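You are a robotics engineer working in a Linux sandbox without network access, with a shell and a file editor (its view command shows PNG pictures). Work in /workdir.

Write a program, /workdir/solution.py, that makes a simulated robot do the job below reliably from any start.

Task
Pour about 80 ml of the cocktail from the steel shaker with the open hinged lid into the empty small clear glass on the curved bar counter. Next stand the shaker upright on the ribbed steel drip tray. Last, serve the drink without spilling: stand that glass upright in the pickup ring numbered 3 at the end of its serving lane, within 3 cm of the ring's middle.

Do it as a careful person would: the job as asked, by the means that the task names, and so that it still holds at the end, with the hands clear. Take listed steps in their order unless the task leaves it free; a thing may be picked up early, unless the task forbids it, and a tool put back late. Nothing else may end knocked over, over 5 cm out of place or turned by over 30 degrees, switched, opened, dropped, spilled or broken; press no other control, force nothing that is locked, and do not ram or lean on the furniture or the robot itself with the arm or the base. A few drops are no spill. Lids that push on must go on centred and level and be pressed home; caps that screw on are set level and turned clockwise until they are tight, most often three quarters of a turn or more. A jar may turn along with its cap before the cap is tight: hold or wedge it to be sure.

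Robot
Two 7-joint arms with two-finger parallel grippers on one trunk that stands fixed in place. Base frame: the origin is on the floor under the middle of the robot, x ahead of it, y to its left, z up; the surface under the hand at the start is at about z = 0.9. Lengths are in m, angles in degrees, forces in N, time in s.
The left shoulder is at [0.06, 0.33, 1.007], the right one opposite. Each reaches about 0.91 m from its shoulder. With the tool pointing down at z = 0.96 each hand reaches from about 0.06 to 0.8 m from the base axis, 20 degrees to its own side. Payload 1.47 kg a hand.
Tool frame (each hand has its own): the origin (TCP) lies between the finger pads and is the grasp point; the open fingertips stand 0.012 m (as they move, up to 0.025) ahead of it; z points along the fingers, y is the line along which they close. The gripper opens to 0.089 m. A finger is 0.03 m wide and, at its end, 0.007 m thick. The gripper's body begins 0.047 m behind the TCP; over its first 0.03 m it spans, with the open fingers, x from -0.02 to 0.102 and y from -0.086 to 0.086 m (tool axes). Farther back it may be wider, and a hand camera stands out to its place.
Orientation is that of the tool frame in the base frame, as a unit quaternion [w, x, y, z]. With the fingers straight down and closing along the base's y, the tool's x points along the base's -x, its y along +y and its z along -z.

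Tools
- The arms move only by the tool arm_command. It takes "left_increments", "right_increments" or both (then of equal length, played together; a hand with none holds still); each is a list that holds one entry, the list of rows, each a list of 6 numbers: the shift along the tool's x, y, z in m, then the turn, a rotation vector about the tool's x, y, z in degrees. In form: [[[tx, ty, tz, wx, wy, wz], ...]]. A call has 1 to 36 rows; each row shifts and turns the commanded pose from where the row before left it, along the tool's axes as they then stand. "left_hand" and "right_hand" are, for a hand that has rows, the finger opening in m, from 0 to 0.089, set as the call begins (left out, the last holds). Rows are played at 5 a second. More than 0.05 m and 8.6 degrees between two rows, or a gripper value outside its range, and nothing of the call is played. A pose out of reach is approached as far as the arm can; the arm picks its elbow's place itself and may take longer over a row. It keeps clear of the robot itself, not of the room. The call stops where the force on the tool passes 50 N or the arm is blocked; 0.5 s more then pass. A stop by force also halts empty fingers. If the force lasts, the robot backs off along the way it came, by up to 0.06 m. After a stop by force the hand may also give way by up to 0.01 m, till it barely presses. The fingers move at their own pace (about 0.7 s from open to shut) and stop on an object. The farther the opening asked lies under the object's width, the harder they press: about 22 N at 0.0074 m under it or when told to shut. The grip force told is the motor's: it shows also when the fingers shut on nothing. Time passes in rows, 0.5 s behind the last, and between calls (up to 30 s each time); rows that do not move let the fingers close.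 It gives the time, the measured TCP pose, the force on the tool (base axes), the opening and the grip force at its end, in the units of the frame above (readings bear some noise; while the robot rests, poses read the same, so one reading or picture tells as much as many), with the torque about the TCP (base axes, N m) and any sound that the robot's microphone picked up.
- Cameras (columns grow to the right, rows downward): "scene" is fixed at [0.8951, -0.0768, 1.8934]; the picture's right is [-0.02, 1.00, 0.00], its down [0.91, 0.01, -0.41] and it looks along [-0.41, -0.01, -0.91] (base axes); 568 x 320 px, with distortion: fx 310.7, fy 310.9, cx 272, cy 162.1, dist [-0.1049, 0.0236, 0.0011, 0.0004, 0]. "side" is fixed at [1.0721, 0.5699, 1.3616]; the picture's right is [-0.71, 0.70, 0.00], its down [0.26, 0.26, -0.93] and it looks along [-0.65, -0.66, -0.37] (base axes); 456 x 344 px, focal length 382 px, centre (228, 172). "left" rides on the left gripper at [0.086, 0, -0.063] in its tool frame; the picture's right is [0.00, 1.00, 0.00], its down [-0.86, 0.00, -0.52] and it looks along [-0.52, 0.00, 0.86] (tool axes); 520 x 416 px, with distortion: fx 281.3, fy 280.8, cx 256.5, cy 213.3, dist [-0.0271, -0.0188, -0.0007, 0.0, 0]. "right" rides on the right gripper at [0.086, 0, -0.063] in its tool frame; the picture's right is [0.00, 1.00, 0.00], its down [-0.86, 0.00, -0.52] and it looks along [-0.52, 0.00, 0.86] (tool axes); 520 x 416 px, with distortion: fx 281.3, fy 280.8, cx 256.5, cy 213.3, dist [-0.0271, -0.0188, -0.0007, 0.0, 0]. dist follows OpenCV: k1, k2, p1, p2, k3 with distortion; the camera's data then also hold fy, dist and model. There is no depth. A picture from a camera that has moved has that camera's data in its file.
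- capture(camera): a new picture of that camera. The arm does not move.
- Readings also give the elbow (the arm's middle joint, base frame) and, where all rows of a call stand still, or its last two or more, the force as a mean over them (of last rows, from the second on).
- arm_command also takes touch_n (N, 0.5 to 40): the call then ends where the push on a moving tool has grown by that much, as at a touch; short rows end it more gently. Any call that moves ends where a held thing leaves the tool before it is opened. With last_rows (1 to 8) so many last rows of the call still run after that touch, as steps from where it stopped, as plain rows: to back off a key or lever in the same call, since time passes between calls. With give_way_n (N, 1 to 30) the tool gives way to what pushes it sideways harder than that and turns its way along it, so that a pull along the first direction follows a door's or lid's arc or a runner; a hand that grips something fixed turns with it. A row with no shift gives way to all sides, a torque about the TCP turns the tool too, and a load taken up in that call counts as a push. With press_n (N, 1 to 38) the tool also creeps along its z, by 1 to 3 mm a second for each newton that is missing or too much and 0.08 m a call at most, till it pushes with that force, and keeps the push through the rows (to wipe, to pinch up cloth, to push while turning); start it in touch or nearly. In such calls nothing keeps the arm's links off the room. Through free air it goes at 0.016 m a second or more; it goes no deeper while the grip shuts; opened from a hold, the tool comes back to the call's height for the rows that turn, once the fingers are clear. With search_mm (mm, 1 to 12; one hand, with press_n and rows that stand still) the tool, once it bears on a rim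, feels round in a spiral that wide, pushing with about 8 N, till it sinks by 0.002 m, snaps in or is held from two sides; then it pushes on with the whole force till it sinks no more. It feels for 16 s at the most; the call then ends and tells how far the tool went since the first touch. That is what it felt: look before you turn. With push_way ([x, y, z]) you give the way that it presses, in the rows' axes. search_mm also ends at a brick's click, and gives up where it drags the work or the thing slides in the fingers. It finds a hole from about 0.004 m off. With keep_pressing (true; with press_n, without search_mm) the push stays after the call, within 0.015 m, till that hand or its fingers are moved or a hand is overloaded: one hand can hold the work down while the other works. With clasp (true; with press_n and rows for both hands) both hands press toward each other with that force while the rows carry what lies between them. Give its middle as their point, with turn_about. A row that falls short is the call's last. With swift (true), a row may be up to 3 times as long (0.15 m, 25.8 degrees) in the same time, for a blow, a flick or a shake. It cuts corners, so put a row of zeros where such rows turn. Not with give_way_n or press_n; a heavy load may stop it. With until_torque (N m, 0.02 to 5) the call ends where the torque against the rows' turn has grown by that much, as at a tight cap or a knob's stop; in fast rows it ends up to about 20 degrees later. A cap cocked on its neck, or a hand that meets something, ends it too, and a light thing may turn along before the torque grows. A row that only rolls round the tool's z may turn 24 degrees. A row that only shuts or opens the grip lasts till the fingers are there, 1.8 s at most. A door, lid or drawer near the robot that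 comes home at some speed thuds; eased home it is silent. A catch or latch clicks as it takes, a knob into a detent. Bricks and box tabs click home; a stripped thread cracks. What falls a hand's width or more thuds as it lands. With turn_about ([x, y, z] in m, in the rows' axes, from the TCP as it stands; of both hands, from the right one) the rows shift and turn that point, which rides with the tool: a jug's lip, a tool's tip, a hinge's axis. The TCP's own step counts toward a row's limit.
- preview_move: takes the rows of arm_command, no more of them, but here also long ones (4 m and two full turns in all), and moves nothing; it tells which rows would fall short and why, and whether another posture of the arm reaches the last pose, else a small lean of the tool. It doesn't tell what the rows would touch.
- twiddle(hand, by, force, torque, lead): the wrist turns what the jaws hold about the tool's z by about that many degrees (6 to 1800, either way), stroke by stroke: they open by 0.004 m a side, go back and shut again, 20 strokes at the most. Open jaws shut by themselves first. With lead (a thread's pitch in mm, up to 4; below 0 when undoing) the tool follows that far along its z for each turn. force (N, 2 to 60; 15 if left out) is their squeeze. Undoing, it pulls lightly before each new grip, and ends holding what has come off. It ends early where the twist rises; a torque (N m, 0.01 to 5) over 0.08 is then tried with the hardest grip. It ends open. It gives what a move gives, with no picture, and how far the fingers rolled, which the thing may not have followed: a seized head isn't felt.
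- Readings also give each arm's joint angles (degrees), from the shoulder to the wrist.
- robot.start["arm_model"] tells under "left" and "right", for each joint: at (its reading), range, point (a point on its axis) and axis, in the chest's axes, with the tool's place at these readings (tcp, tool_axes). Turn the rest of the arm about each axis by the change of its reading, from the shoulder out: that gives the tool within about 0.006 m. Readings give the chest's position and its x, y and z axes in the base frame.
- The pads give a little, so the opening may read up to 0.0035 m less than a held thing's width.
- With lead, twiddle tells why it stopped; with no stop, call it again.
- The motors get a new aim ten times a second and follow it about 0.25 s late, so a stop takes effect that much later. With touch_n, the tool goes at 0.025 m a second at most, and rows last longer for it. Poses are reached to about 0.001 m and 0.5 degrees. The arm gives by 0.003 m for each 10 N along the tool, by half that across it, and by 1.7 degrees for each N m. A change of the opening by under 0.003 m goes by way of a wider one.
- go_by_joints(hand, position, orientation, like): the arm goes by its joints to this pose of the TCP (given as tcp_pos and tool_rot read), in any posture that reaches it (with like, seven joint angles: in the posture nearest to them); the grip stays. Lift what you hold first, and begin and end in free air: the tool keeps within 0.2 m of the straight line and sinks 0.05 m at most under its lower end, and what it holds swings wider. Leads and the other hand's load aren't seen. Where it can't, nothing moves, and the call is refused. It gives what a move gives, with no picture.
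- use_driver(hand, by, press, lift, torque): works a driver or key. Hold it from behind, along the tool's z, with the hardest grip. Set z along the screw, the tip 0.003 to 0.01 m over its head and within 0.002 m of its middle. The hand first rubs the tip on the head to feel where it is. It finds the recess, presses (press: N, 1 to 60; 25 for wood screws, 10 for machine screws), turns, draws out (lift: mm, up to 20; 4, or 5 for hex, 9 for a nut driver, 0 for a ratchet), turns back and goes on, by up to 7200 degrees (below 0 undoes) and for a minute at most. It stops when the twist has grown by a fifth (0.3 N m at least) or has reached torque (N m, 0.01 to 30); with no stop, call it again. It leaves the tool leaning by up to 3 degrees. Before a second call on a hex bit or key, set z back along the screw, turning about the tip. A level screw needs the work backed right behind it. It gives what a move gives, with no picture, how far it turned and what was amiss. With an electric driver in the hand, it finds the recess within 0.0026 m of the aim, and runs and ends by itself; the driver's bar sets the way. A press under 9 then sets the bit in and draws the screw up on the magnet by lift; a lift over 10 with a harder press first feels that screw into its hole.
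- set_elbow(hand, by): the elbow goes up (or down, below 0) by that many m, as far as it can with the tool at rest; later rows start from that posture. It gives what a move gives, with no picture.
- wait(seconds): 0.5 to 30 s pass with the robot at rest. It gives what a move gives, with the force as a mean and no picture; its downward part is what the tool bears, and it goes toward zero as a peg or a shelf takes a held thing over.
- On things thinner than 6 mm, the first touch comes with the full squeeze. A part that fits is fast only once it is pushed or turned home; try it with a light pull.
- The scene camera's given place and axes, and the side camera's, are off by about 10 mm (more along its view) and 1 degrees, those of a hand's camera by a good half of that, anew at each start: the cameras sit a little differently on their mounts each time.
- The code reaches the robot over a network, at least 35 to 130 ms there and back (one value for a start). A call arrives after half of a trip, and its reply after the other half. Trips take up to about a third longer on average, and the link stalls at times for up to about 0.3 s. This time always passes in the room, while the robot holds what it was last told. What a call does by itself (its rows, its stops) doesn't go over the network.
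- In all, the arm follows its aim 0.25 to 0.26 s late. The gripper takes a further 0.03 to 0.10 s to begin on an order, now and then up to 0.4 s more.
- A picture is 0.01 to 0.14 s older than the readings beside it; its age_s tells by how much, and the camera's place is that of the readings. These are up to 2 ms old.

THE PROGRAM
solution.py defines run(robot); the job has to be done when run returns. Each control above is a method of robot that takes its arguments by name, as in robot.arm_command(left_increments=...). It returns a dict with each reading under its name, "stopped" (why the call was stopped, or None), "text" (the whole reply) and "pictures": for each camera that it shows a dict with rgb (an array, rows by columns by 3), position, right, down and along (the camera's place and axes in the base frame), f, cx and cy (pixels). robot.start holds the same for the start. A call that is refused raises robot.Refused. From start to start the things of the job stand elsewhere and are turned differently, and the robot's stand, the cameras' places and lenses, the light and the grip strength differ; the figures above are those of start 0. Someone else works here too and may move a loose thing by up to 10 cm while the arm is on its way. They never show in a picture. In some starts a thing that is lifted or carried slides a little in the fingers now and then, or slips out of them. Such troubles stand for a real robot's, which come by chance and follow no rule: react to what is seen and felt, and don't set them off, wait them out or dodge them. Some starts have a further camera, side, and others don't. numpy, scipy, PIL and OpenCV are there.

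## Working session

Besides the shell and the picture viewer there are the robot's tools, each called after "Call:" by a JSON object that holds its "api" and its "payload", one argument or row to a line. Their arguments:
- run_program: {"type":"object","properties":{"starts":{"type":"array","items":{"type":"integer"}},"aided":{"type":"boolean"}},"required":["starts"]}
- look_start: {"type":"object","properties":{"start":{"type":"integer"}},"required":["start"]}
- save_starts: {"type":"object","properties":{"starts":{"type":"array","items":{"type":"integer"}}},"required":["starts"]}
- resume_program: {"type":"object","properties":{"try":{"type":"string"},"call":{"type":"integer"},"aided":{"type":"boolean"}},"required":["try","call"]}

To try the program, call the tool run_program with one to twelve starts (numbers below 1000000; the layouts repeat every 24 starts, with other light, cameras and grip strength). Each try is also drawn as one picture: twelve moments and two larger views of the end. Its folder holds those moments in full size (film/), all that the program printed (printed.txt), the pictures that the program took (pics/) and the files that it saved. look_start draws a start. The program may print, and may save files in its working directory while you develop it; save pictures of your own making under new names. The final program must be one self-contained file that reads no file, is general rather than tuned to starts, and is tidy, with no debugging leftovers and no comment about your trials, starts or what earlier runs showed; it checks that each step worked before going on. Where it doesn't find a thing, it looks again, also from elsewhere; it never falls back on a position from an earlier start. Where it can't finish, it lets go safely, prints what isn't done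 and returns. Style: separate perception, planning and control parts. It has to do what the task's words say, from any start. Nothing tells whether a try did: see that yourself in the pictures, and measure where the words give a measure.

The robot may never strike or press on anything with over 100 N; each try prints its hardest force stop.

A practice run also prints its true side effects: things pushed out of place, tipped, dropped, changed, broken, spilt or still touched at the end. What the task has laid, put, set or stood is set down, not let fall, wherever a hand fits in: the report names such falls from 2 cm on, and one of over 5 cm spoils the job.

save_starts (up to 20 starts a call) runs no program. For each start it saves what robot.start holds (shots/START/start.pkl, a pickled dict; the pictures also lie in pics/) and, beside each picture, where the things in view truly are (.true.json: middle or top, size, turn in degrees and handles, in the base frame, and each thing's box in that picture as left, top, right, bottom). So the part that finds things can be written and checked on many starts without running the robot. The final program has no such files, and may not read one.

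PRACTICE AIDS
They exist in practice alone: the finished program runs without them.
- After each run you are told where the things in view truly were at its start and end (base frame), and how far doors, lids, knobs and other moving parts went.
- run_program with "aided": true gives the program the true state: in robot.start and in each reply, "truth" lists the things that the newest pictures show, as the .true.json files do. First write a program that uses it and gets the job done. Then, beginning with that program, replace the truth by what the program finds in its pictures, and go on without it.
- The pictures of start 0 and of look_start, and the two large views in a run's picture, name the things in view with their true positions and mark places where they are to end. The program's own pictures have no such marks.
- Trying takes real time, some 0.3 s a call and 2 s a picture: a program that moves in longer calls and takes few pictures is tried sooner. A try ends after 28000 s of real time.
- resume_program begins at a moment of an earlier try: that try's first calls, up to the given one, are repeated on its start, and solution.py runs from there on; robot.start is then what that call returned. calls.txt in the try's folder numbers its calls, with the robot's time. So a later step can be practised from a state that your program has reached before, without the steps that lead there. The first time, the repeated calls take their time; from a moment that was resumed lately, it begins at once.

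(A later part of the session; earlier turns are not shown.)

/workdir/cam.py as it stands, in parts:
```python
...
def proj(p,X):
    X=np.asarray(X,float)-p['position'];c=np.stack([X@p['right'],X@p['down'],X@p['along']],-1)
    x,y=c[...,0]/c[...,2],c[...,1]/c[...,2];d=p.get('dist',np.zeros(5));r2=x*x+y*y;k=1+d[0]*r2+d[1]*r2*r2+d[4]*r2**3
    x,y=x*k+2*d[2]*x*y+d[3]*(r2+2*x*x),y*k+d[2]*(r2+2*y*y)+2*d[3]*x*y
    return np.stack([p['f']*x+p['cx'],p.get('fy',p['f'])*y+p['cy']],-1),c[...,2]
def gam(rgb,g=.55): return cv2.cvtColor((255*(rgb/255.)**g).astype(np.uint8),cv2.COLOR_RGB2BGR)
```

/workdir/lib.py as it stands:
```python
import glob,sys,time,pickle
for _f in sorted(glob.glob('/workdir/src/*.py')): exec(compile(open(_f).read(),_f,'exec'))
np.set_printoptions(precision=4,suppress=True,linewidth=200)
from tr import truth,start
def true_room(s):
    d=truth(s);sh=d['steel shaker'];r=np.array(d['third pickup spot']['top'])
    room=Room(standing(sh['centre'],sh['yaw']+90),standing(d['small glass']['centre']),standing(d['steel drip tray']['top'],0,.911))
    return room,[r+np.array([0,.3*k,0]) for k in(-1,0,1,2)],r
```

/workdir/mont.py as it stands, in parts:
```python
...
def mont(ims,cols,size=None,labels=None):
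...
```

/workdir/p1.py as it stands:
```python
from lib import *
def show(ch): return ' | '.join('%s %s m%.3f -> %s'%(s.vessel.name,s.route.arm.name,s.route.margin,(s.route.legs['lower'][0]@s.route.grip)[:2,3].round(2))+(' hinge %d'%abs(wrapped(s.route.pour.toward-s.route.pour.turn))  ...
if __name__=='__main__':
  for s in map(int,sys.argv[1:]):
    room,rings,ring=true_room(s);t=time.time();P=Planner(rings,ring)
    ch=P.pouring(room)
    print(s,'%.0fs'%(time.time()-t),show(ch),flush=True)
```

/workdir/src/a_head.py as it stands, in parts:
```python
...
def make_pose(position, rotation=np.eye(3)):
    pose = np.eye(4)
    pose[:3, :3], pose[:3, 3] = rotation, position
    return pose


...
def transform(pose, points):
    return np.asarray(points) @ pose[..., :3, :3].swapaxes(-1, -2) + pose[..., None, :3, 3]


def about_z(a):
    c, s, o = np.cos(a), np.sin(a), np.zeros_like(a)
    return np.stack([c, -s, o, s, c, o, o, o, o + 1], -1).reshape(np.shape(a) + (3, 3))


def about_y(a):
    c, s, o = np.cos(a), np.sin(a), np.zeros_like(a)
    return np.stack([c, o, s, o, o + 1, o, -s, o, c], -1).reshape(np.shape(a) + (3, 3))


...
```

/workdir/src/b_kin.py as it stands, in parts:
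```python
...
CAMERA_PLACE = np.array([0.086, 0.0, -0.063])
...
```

```bash
cd /workdir && (OMP_NUM_THREADS=1 python p1.py $(seq 0 23) > p1.out 2>&1 &) ; cat cam.py mont.py tr.py; cat > sv.py <<'E'
import sys,pickle
from cam import *;from mont import *
L=pickle.load(open(sys.argv[1]+'/log.pkl','rb'))
P=[(i,c,p,e['tag']) for i,e in enumerate(L) for c,p in e['reply'].get('pictures',{}).items() if i>0]
a,b=int(sys.argv[2]),int(sys.argv[3]);P=P[a:b]
cv2.imwrite('v/a.png',mont([gam(p['rgb'],.6) for i,c,p,t in P],int(sys.argv[4]),(520,416),['%d %s %s'%(i,c[0],t[-22:]) for i,c,p,t in P]))
E
python sv.py runs/012_start96 0 6 3
```

```text
import cv2,numpy as np
def proj(p,X):
    X=np.asarray(X,float)-p['position'];c=np.stack([X@p['right'],X@p['down'],X@p['along']],-1)
    x,y=c[...,0]/c[...,2],c[...,1]/c[...,2];d=p.get('dist',np.zeros(5));r2=x*x+y*y;k=1+d[0]*r2+d[1]*r2*r2+d[4]*r2**3
    x,y=x*k+2*d[2]*x*y+d[3]*(r2+2*x*x),y*k+d[2]*(r2+2*y*y)+2*d[3]*x*y
    return np.stack([p['f']*x+p['cx'],p.get('fy',p['f'])*y+p['cy']],-1),c[...,2]
def gam(rgb,g=.55): return cv2.cvtColor((255*(rgb/255.)**g).astype(np.uint8),cv2.COLOR_RGB2BGR)
import cv2,numpy as np
def mont(ims,cols,size=None,labels=None):
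    if size is None: size=(max(i.shape[1] for i in ims),max(i.shape[0] for i in ims))
    rows=(len(ims)+cols-1)//cols
    M=np.zeros((rows*size[1],cols*size[0],3),np.uint8)
    for k,i in enumerate(ims):
        if i.ndim==2: i=np.dstack([i]*3)
        s=min(size[0]/i.shape[1],size[1]/i.shape[0])
        i=cv2.resize(i,(int(i.shape[1]*s),int(i.shape[0]*s)),interpolation=cv2.INTER_CUBIC if s>1 else cv2.INTER_AREA).copy()
        if labels: cv2.putText(i,str(labels[k]),(4,16),0,0.55,(0,255,0),1)
        r,c=divmod(k,cols); M[r*size[1]:r*size[1]+i.shape[0],c*size[0]:c*size[0]+i.shape[1]]=i
    return M
import json,pickle,sys
def truth(s):
    d={}
    for c in ['scene','side','left','right']:
        try: t=json.load(open(f'shots/{s}/pics/000_{c}.true.json'))
        except FileNotFoundError: continue
        for x in t['things']: d.setdefault(x['name'],x)
    return d
def start(s): return pickle.load(open(f'shots/{s}/start.pkl','rb'))
if __name__=='__main__':
  for s in range(40):
    d=truth(s); st=start(s)
    sh=d['steel shaker'];g=d['small glass'];t=d['steel drip tray'];r=d.get('third pickup spot');l=d.get('shaker lid',{'now':0,'axis':0})
    print(s,'SH',sh['centre'],sh['size'],sh['yaw'],'G',g['centre'],g['size'],'T',t['top'],t['size'],t['yaw'],'R',r and r['top'],r and r['yaw'],'L',l['now'],l['axis'], [k for k in d if k not in('steel shaker','small glass','steel drip tray','third pickup spot','shaker lid')])
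  for s in range(40):
    st=start(s); print(s,st['left_tcp_pos'],st['right_tcp_pos'],st['chest position'],{c:(p['rgb'].shape[:2],p['f']) for c,p in st['pictures'].items()},st['pictures']['scene']['position'], st['pictures'].get('side',{}).get('position'))
```

View /workdir/v/a.png

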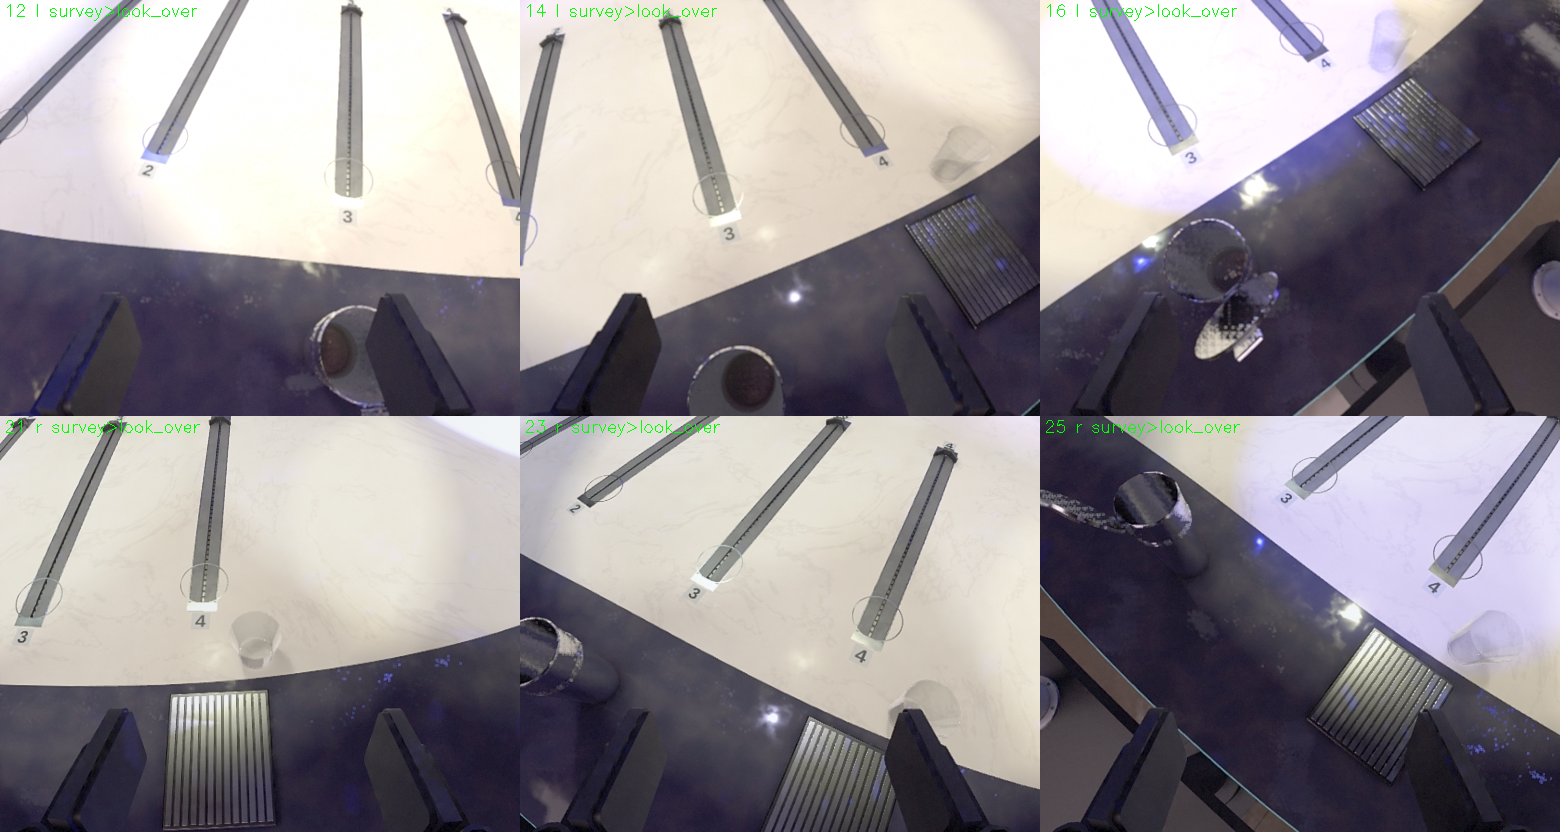

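```bash
cd /workdir && python sh2.py runs/012_start99 6 26 5 && cp v/a.png v/b.png && python sh2.py runs/012_start99 26 50 5
```

```text
(no output)
```

View /workdir/v/b.png

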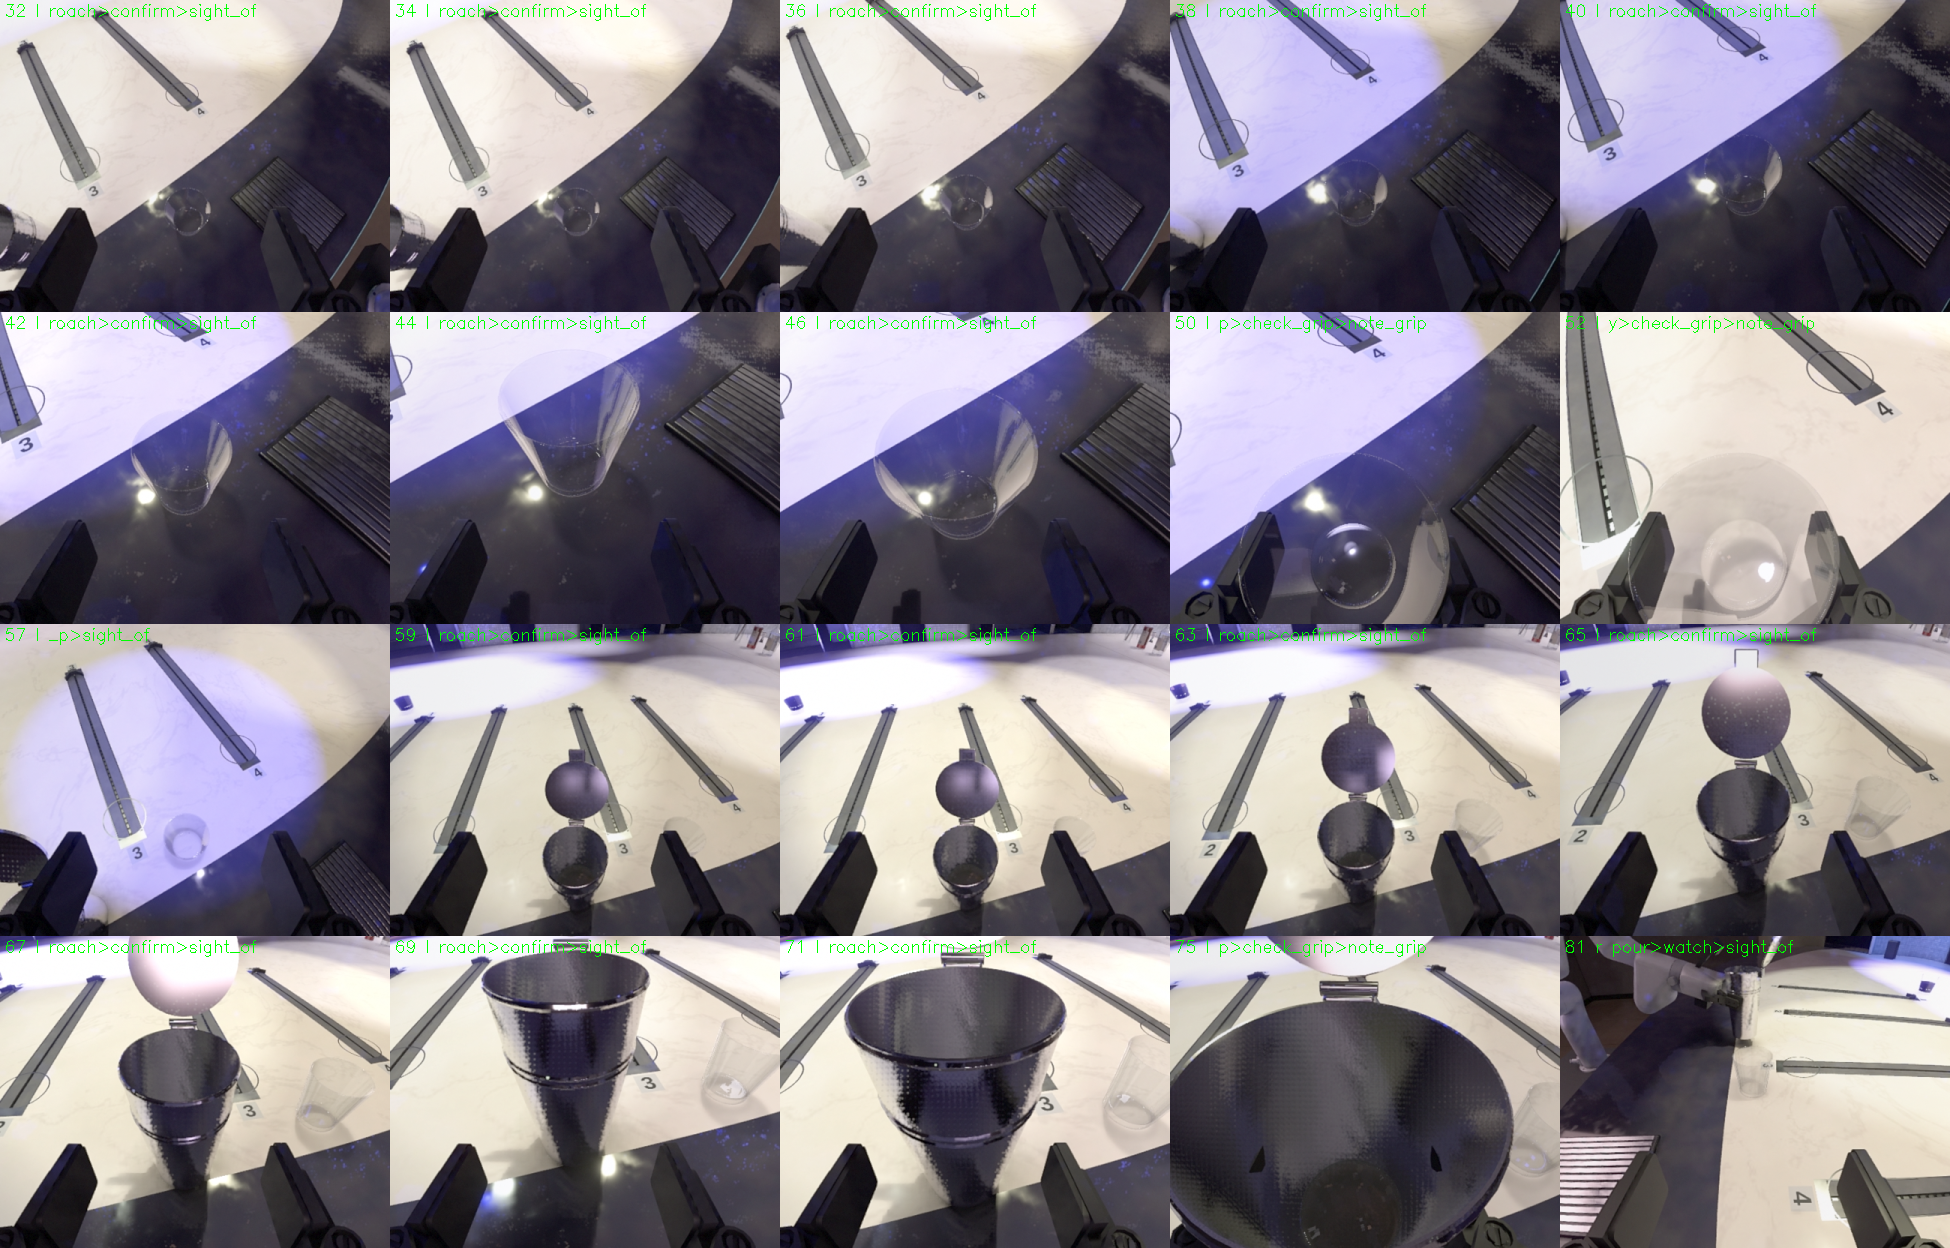

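View /workdir/v/a.png

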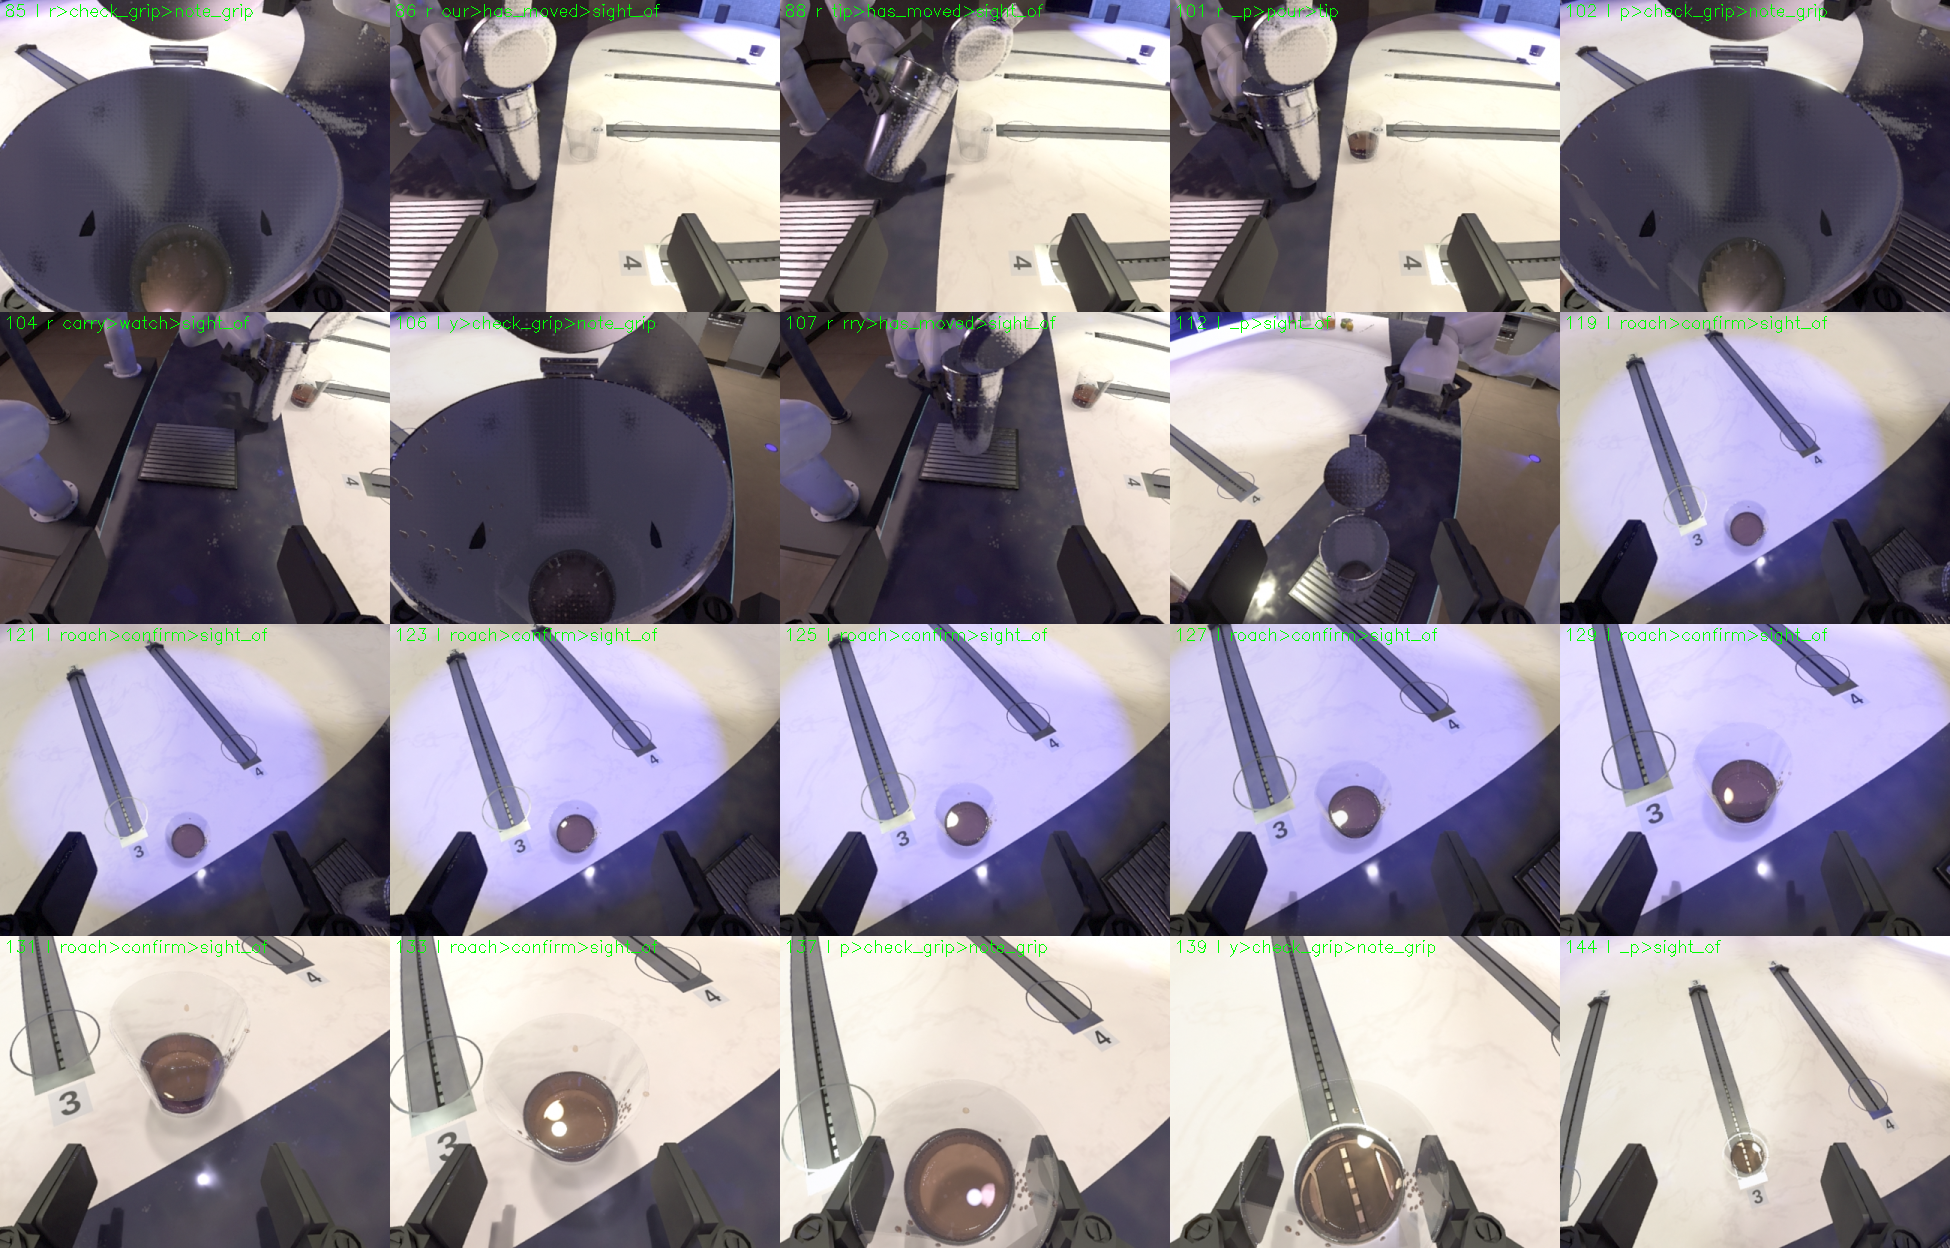

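```bash
cd /workdir && cat p1.out; cat > ds.py <<'E'
import glob,pickle,numpy as np
def runs(pat='runs/012_*'):
    return sorted(glob.glob(pat))
def load(d): return pickle.load(open(d+'/log.pkl','rb'))
def pics(L):
    return [(i,c,p,e) for i,e in enumerate(L) for c,p in e['reply'].get('pictures',{}).items() if c in('left','right')]
E
cat > f1.py <<'E'
from lib import *;from ds import *;from cam import *;from mont import *
ims=[]
for d in runs()[:4]:
    L=load(d)
    if len(L)<20: continue
    P=[p for i,c,p,e in pics(L) if c=='left' and abs(e['state']['left_grip_width']-.0886)<.001]
    p=P[0];e=[e for i,c,q,e in pics(L) if q is p][0]
    T=make_pose(e['state']['left_tcp_pos'],Rotation.from_quat(np.roll(e['state']['left_tool_rot'],-1)).as_matrix())
    print((np.array(p['position'])-T[:3,3])@T[:3,:3],np.array([p['right'],p['down'],p['along']])@T[:3,:3])
    m=np.mean([q['rgb']**.5 for q in P],0);m=(m/16*255).astype(np.uint8)[:,:,::-1]
    m=cv2.resize(m,None,fx=3,fy=3,interpolation=cv2.INTER_CUBIC)
    for s in(1,-1):
        X=transform(T,[(x,s*y,z) for x,y,z in[(-.015,.0443,-.03),(-.015,.0443,.012),(.015,.0443,.012),(.015,.0513,.012),(.015,.0513,-.03)]])
        cv2.polylines(m,[np.int32((proj(p,X)[0]+.5)*3)],0,(0,255,0),1)
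    ims.append(m[260*3:])
cv2.imwrite('v/a.png',np.vstack(ims[:3]))
E
python f1.py
```

```text
0 18s glass right m0.028 -> [0.68 0.06] | shaker right m0.020 -> [ 0.51 -0.23] hinge 158 | glass left m0.044 -> [0.79 0.12]
1 7s shaker left m0.020 -> [ 0.51 -0.13] hinge 124 | glass left m0.044 -> [ 0.79 -0.03]
2 6s shaker right m0.020 -> [ 0.51 -0.07] hinge 156 | glass left m0.040 -> [0.79 0.12]
3 23s glass left m0.041 -> [ 0.68 -0.06] | shaker left m0.020 -> [ 0.42 -0.26] hinge 88 | glass left m0.044 -> [0.79 0.02]
4 9s shaker left m0.018 -> [ 0.51 -0.33] hinge 95 | glass right m0.031 -> [0.79 0.02]
5 9s shaker left m0.020 -> [ 0.36 -0.21] hinge 167 | glass left m0.044 -> [0.79 0.07]
6 3s shaker left m0.020 -> [0.5  0.14] hinge 164 | glass left m0.037 -> [0.74 0.42]
7 4s shaker right m0.018 -> [ 0.56 -0.34] hinge 148 | glass right m0.020 -> [0.84 0.02]
8 19s glass right m0.033 -> [0.68 0.18] | shaker left m0.011 -> [ 0.71 -0.06] hinge 155 | glass left m0.044 -> [0.84 0.22]
9 6s shaker left m0.020 -> [ 0.51 -0.08] hinge 176 | glass right m0.027 -> [0.79 0.07]
10 6s glass right m0.044 -> [0.68 0.06] | shaker left m0.020 -> [ 0.61 -0.21] hinge 150 | glass left m0.044 -> [0.79 0.07]
[ 0.0853  0.0003 -0.0637] [[-0.0006  1.     -0.0004]
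 [-0.8556 -0.0007 -0.5177]
 [-0.5177  0.      0.8556]]
[ 0.0857  0.0009 -0.0633] [[-0.0009  1.      0.0004]
 [-0.8559 -0.0006 -0.517 ]
 [-0.517  -0.0008  0.8559]]
[ 0.0866  0.0007 -0.0637] [[-0.0011  1.     -0.0014]
 [-0.8555 -0.0016 -0.5178]
 [-0.5178  0.0007  0.8555]]
[ 0.0873  0.0005 -0.0636] [[-0.0004  1.     -0.0006]
 [-0.8562 -0.0006 -0.5166]
 [-0.5166  0.0003  0.8562]]
```

View /workdir/v/a.png

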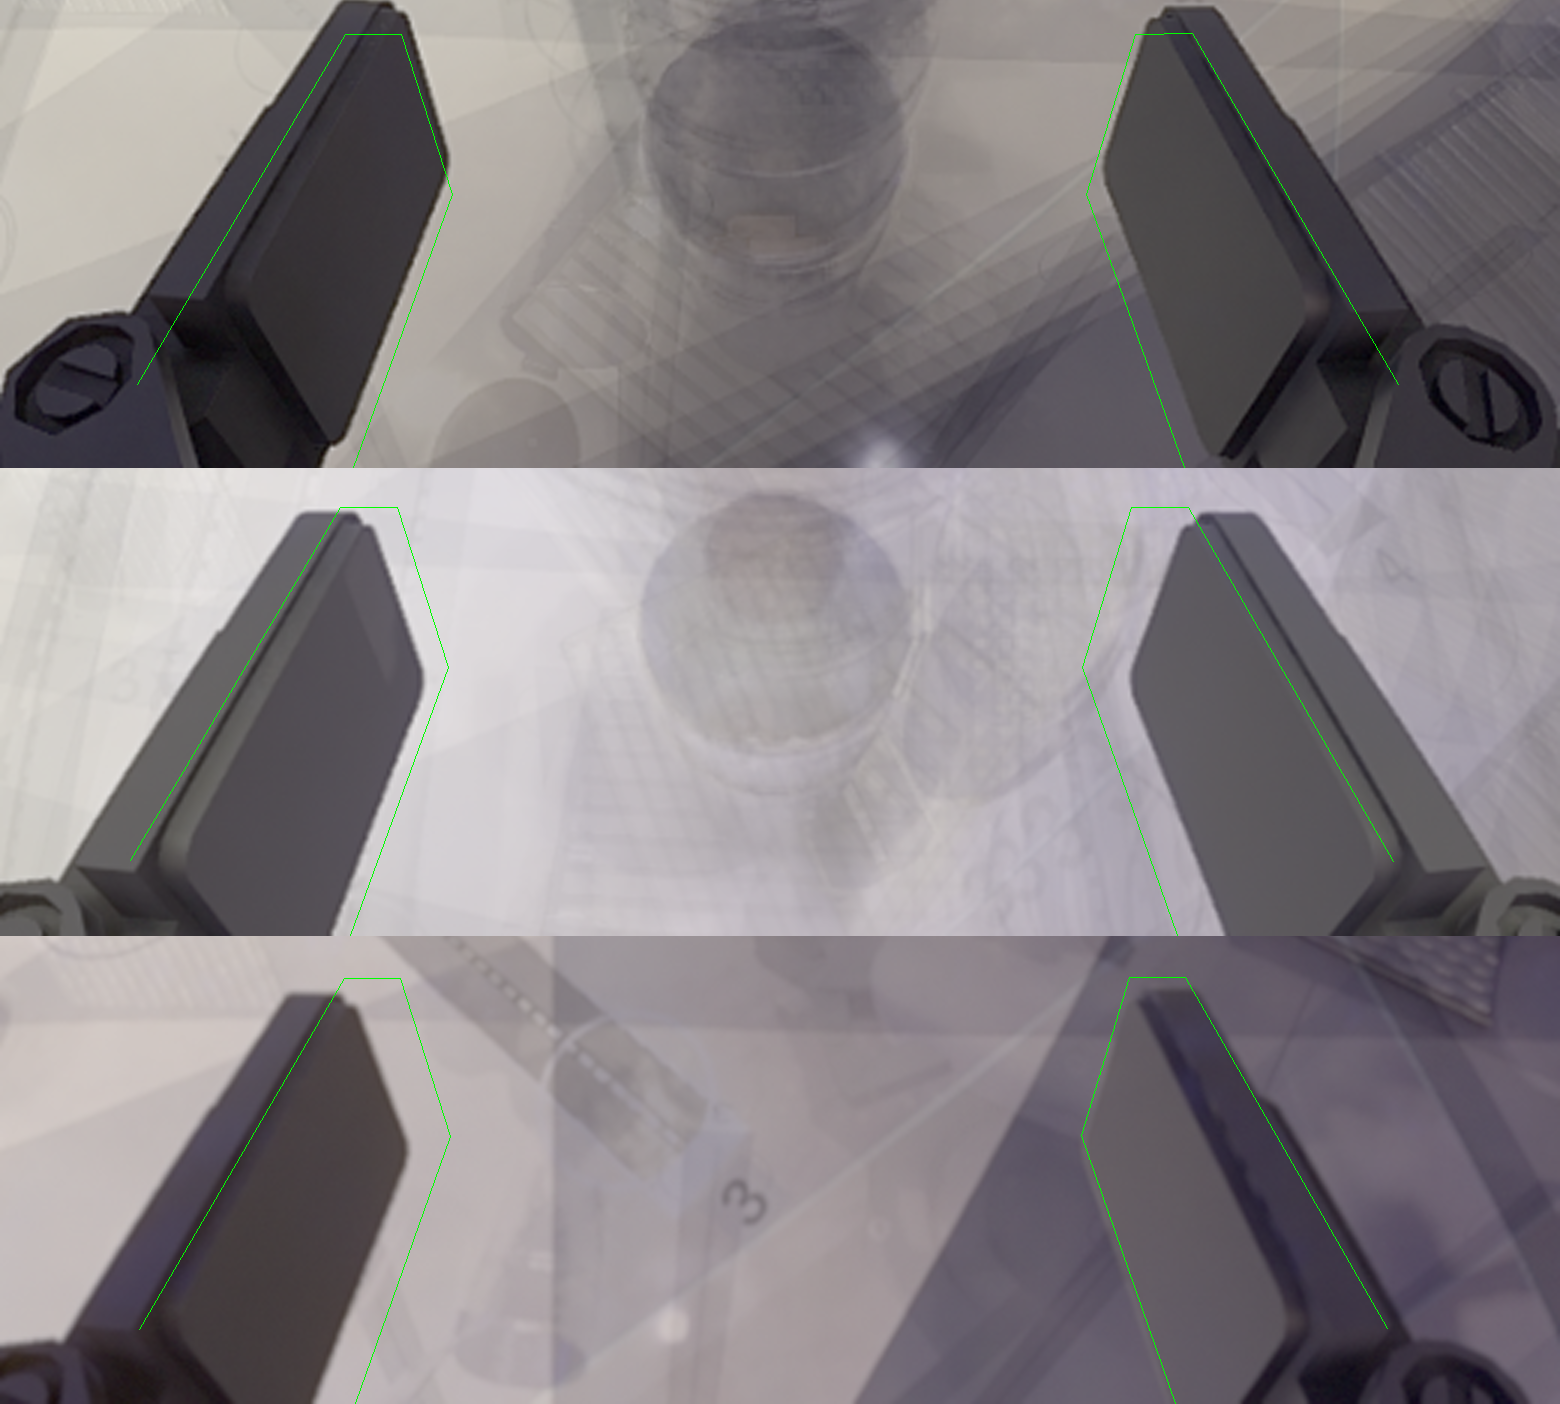

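```bash
cd /workdir && cat > src/c_see.py <<'E'
# ======================================================================================
# Perception: the things' contours are projected into the hands' pictures and matched to their edges
# ======================================================================================

# The outline of the open left finger as the hand's camera sees it, in the tool frame.
FINGER = np.array([(0.015, 0.0560, -0.026), (0.015, 0.0530, 0.0125), (0.015, 0.0460, 0.0125),
                   (0.014, 0.0443, 0.0115), (-0.014, 0.0443, 0.0115), (-0.014, 0.0443, -0.025)])
NOMINAL_MOUNT = make_pose(CAMERA_PLACE, about_y(np.radians(-31.17)) @ about_z(np.pi / 2))


def blur(image, sigma):
    return cv2.GaussianBlur(image, (0, 0), sigma)


def edge_field(rgb):
    """Each pixel's edge direction, as a vector at twice its angle. Faint edges count much like strong ones."""
    smooth = blur(rgb.astype(np.float32), 0.7)
    gx, gy = (cv2.Scharr(smooth, cv2.CV_32F, *order, scale=1 / 32) for order in ((1, 0), (0, 1)))
    tensor = blur(np.dstack([(gx * gx - gy * gy).sum(2), 2 * (gx * gy).sum(2), (gx * gx + gy * gy).sum(2)]), 0.7)
    energy = tensor[..., 2]
    grain = np.exp(blur(np.log(energy + 0.05), 8.0))
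    return tensor[..., :2] / (0.5 * energy + 0.5 * blur(energy, 2.5) + grain)[..., None]


def grid(*axes):
    return np.stack(np.meshgrid(*axes, indexing="ij"), -1).reshape(-1, len(axes))


def strokes(corners, count):
    """Contour pieces (points and tangents) spread evenly along a line through the corners."""
    corners = np.asarray(corners, float)
    steps = np.diff(corners, axis=0)
    ends = np.r_[0.0, np.cumsum(np.linalg.norm(steps, axis=1))]
    at = (np.arange(count) + 0.5) / count * ends[-1]
    k = np.searchsorted(ends, at) - 1
    tangents = steps[k] / np.diff(ends)[k, None]
    return np.stack([corners[k] + tangents * (at - ends[k])[:, None], tangents])


class View:
    def __init__(self, picture):
        self.rgb, self.edges = picture["rgb"], edge_field(picture["rgb"])
        self.focal = (picture["f"], picture.get("fy", picture["f"]))
        self.centre, self.bend = (picture["cx"], picture["cy"]), picture.get("dist", np.zeros(5))
        self.pose = make_pose(picture["position"], np.array([picture[axis] for axis in ("right", "down", "along")]).T)

    def pixels(self, local):
        x, y = (local[..., k] / np.maximum(local[..., 2], 0.005) for k in (0, 1))
        square = np.minimum(x * x + y * y, 2.0)
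        scale = 1 + square * (np.float32(self.bend[0]) + square * np.float32(self.bend[1]))
        return x * scale * self.focal[0] + self.centre[0], y * scale * self.focal[1] + self.centre[1]

    def match(self, points, tangents):
        """points, tangents in camera frame (n, m, 3)"""
        u, v = self.pixels(points.astype(np.float32))
        du, dv = (tangents[..., k] * points[..., 2] - points[..., k] * tangents[..., 2] for k in (0, 1))
        edge = cv2.remap(self.edges, u, v, cv2.INTER_LINEAR)
        return (edge[..., 0] * (dv * dv - du * du) - edge[..., 1] * 2 * du * dv) / (du * du + dv * dv + 1e-12)


E
cat > f2.py <<'E'
from lib import *;from ds import *;from cam import *;from mont import *
print(NOMINAL_MOUNT)
CAL=[]
for d in runs()+runs('runs/009*'):
    L=load(d)
    if len(L)<20: continue
    for h in('left','right'):
        PP=[(p,e) for i,c,p,e in pics(L) if c==h]
        off=[]
        for p,e in PP:
            T=make_pose(e['state'][h+'_tcp_pos'],Rotation.from_quat(np.roll(e['state'][h+'_tool_rot'],-1)).as_matrix())
            off.append((np.array(p['position'])-T[:3,3])@T[:3,:3]-CAMERA_PLACE)
        print(d[-8:],h,np.mean(off,0)*1000,np.std(off,0)*1000,PP[0][1]['state'][h+'_grip_width'])
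        V=[View(p) for p,e in PP[:4]];v=V[0];v.edges=np.mean([w.edges for w in V],0)
        v.rgb=np.mean([w.rgb**.5 for w in V],0)
        CAL.append((d,h,v.edges,v.rgb,PP[0][0]))
pickle.dump(CAL,open('cal.pkl','wb'))
E
OMP_NUM_THREADS=1 python f2.py; tail -n +12 p1.out
```

```text
[[ 0.     -0.8556 -0.5176  0.086 ]
 [ 1.      0.      0.      0.    ]
 [ 0.     -0.5176  0.8556 -0.063 ]
 [ 0.      0.      0.      1.    ]]
start100 left [ 0.909  -0.4744  0.1896] [0.4749 0.5201 0.3353] 0.0887
start100 right [ 0.6079 -0.2893  0.0578] [0.2563 0.3186 0.137 ] 0.089
start102 left [ 0.5539 -0.6226 -0.379 ] [0.3859 0.4248 0.3613] 0.0889
start102 right [ 1.2832 -0.165   0.264 ] [0.192  0.3995 0.1957] 0.0888
start103 left [ 0.4462 -0.0553 -1.0186] [0.1911 0.4776 0.1554] 0.0889
start103 right [ 0.1697 -0.1682 -0.6344] [0.2478 0.2712 0.2677] 0.0888
start104 left [ 0.4541  0.1979 -1.2435] [0.2806 0.3067 0.2421] 0.0888
start104 right [ 0.0484  0.2288 -0.5951] [0.483  0.3366 0.3928] 0.089
start107 left [ 0.3949 -0.0512 -0.8941] [0.2152 0.3014 0.2454] 0.0886
start107 right [ 0.0961 -0.1464 -0.4443] [0.2421 0.3684 0.2329] 0.0889
start108 left [ 1.0055 -0.5368 -0.0017] [0.4602 0.2422 0.4064] 0.0891
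start108 right [ 0.4181 -0.3349  0.06  ] [0.1837 0.3469 0.2503] 0.0888
start117 left [ 0.4558  0.0603 -1.2568] [0.2951 0.4963 0.4553] 0.0886
start117 right [-0.1199  0.076  -0.614 ] [0.7015 0.4544 0.2026] 0.0886
_start96 left [ 0.8359 -0.1348  0.0173] [0.314  0.3692 0.3131] 0.0888
_start96 right [0.4156 0.0983 0.1832] [0.1998 0.2994 0.2506] 0.0884
_start97 left [ 0.4473 -0.3024 -0.9321] [0.2386 0.4245 0.224 ] 0.0888
_start97 right [ 1.0245 -0.0037  0.231 ] [0.2453 0.2154 0.1687] 0.0887
_start98 left [ 0.5884  0.4041 -0.3172] [0.263  0.4046 0.3248] 0.0886
_start98 right [ 0.1588  0.2185 -0.2659] [0.389  0.4082 0.2822] 0.089
_start99 left [ 0.4144 -0.4429 -1.024 ] [0.2135 0.3001 0.2495] 0.0888
_start99 right [ 0.3344 -0.357  -0.0921] [0.2503 0.383  0.3188] 0.0889
_start43 left [ 0.559   0.0082 -1.1406] [0.2346 0.3437 0.275 ] 0.0888
_start43 right [ 0.2195 -0.2262 -0.5145] [0.3111 0.3004 0.1459] 0.0887
_start48 left [ 0.4298 -0.0383 -0.9449] [0.222  0.4922 0.139 ] 0.0889
_start48 right [ 0.0895 -0.1704 -0.4843] [0.2516 0.2617 0.2079] 0.089
_start53 left [1.0471 0.2861 0.423 ] [0.4055 0.44   0.385 ] 0.0887
_start53 right [0.5417 0.0407 0.1711] [0.3562 0.3084 0.197 ] 0.0888
_start56 left [ 0.7299  0.8462 -0.4658] [0.3141 0.4999 0.4303] 0.0886
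_start56 right [ 0.1732  0.3556 -0.0759] [1.0999 0.5494 0.9774] 0.0891
11 15s glass right m0.042 -> [0.68 0.  ] | shaker left m0.020 -> [ 0.51 -0.18] hinge 166 | glass left m0.044 -> [0.79 0.07]
12 14s glass right m0.033 -> [0.62 0.06] | shaker right m0.020 -> [ 0.61 -0.21] hinge 172 | glass left m0.041 -> [0.79 0.07]
13 6s shaker right m0.020 -> [ 0.51 -0.21] hinge 162 | glass left m0.044 -> [0.79 0.27]
14 6s shaker left m0.020 -> [ 0.51 -0.29] hinge 170 | glass left m0.044 -> [0.79 0.12]
15 6s shaker right m0.020 -> [ 0.51 -0.27] hinge 133 | glass left m0.044 -> [0.79 0.12]
16 4s shaker left m0.020 -> [ 0.46 -0.1 ] hinge 102 | glass left m0.044 -> [0.74 0.32]
17 7s shaker left m0.020 -> [ 0.38 -0.21] hinge 164 | glass left m0.023 -> [0.79 0.07]
18 3s shaker right m0.020 -> [ 0.51 -0.3 ] hinge 122 | glass right m0.031 -> [0.79 0.07]
19 7s shaker left m0.020 -> [ 0.45 -0.16] hinge 81 | glass left m0.044 -> [0.79 0.12]
20 4s shaker right m0.020 -> [ 0.51 -0.28] hinge 165 | glass right m0.029 -> [0.79 0.12]
21 12s glass right m0.044 -> [ 0.68 -0.  ] | shaker left m0.020 -> [ 0.51 -0.28] hinge 163 | glass left m0.044 -> [0.79 0.07]
22 3s shaker right m0.020 -> [ 0.69 -0.31] hinge 135 | glass right m0.026 -> [ 0.79 -0.03]
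23 7s shaker left m0.020 -> [ 0.47 -0.16] hinge 150 | glass left m0.033 -> [0.79 0.12]
```

```bash
cd /workdir && cat > f3.py <<'E'
from lib import *;from cam import *;from mont import *
CAL=pickle.load(open('cal.pkl','rb'))
VS=[]
for d,h,edges,rgb,p in CAL:
    v=View(p);v.edges=edges;v.mean=rgb;VS.append(v)
def model(F):
    S=np.concatenate([strokes(F[0:2],14),strokes(F[1:3],4),strokes(F[3:5],10),strokes(F[4:6],12)],1)
    return np.concatenate([S,S*[1,-1,1]],1)
R=NOMINAL_MOUNT[:3,:3]
def sc(v,S,T):
    P=(S[0]-CAMERA_PLACE-T[:,None])@R;return v.match(P,np.broadcast_to(S[1]@R,P.shape)).mean(1)
def fit(v,S):
    T=grid(*[np.arange(-.012,.0121,.0008)]*3);s=sc(v,S,T);t=T[s.argmax()];far=s[np.linalg.norm(T-t,axis=1)>.0025].max()
    T=t+grid(*[np.arange(-.0008,.00081,.0002)]*3);s=sc(v,S,T);return T[s.argmax()],s.max(),far
F=FINGER.copy()
def build(x): 
    return np.array([(.015,x[0],-.026),(.015,x[1],x[2]),(.015,x[1]-.005,x[2]),(x[3],.0443,x[4]),(x[5],.0443,x[4]),(x[6],.0443,-.025)])
x=np.array([.058,.0535,.013,.014,.012,-.014,-.014])
for it in range(5):
    S=model(build(x));O=[fit(v,S) for v in VS];T=np.array([o[0] for o in O])
    print(it,np.mean([o[1] for o in O]),T.mean(0)*1000,T.std(0)*1000)
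    f=lambda x:-np.mean([sc(v,model(build(x/1000)),t[None])[0] for v,t in zip(VS,T)])
    x=optimize.minimize(f,x*1000,method='Powell',bounds=[(a*1000-2,a*1000+2) for a in x],options=dict(xtol=.02,ftol=1e-3)).x/1000;print(x*1000)
for (d,h,*_),o in zip(CAL,O): print(d[-8:],h,o[0]*1000,'%.2f %.2f'%o[1:])
ims=[]
for v,t in list(zip(VS,T))[:9:3]:
    m=cv2.resize((v.mean/16*255).astype(np.uint8)[:,:,::-1],None,fx=3,fy=3,interpolation=cv2.INTER_CUBIC)
    for a,b in zip(*v.pixels((model(build(x))[0]-CAMERA_PLACE-t)@R)): cv2.circle(m,(int(a*3+1.5),int(b*3+1.5)),2,(0,255,0),-1)
    ims.append(m[260*3:])
cv2.imwrite('v/a.png',np.vstack(ims))
E
time OMP_NUM_THREADS=1 python f3.py
```

```text
0 0.5907643820255581 [1.5267 0.5533 1.46  ] [4.7504 3.5499 4.9813]
[ 56.0026  51.5559  12.6296  12.0018  12.0167 -13.3608 -13.815 ]
1 0.7989058124068541 [1.0333 0.84   1.8467] [4.1157 3.2954 4.9422]
[ 54.0151  52.3733  12.7082  10.7531  11.9477 -13.1355 -13.6903]
2 0.9333569518904438 [1.0267 0.84   1.8333] [4.0578 3.2674 4.9701]
[ 54.0101  52.3925  12.7279   9.7388  11.921  -13.1256 -13.5983]
3 0.9343142489629092 [1.06 0.84 1.8 ] [4.0517 3.2674 4.9429]
[ 54.0271  52.4022  12.7278   8.3518  11.8862 -13.0941 -13.5675]
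4 0.9352729180993726 [1.0933 0.84   1.76  ] [4.067  3.2674 4.9384]
[ 54.0237  52.4412  12.7374   8.4271  11.8353 -13.0914 -13.5116]
start100 left [-4.2 -0.6 -1.6] 0.93 0.64
start100 right [-0.2  1.8  2. ] 0.98 0.63
start102 left [-6.  -0.8  7.4] 1.02 0.57
start102 right [-1.4 -2.  -7.2] 1.00 0.62
start103 left [-1.6  3.2  4.4] 0.90 0.54
start103 right [ 6.6 -1.2  0.6] 0.88 0.63
start104 left [ 4.6  0.4 -6.8] 0.97 0.64
start104 right [1.8 0.  0.6] 0.97 0.60
start107 left [ 3.6 -2.8  2. ] 0.93 0.54
start107 right [3.8 0.6 1.6] 1.01 0.69
start108 left [-3.2 -1.2 10.6] 0.91 0.49
start108 right [0.4 4.8 5.4] 0.88 0.58
start117 left [ 1.4 -3.2 -5.6] 0.98 0.64
start117 right [-7.   0.8 10.8] 0.91 0.54
_start96 left [2.8 1.2 7. ] 0.91 0.51
_start96 right [5.  0.6 4.8] 0.93 0.57
_start97 left [-0.4  0.4  2.2] 0.87 0.68
_start97 right [-3.8 -3.2 -3.6] 0.97 0.68
_start98 left [ 3.  -0.8 -1.8] 0.94 0.66
_start98 right [6.2 3.8 0.8] 0.93 0.60
_start99 left [0.6 7.2 1.4] 0.88 0.57
_start99 right [0.4 0.2 6. ] 0.94 0.67
_start43 left [-0.8  1.4  4.4] 0.93 0.58
_start43 right [ 3.6  1.4 -5. ] 1.09 0.69
_start48 left [11.   5.4 -6.6] 0.87 0.55
_start48 right [ 4.6 -3.   2.6] 0.93 0.57
_start53 left [ 0.6 -3.   6.2] 0.86 0.55
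_start53 right [ 0.4 -1.2  2.4] 0.96 0.73
_start56 left [-5.2 11.6  8.8] 0.83 0.54
_start56 right [ 6.2  3.4 -1. ] 0.94 0.59
real	1m13.687s
user	1m2.737s
sys	0m14.663s
```

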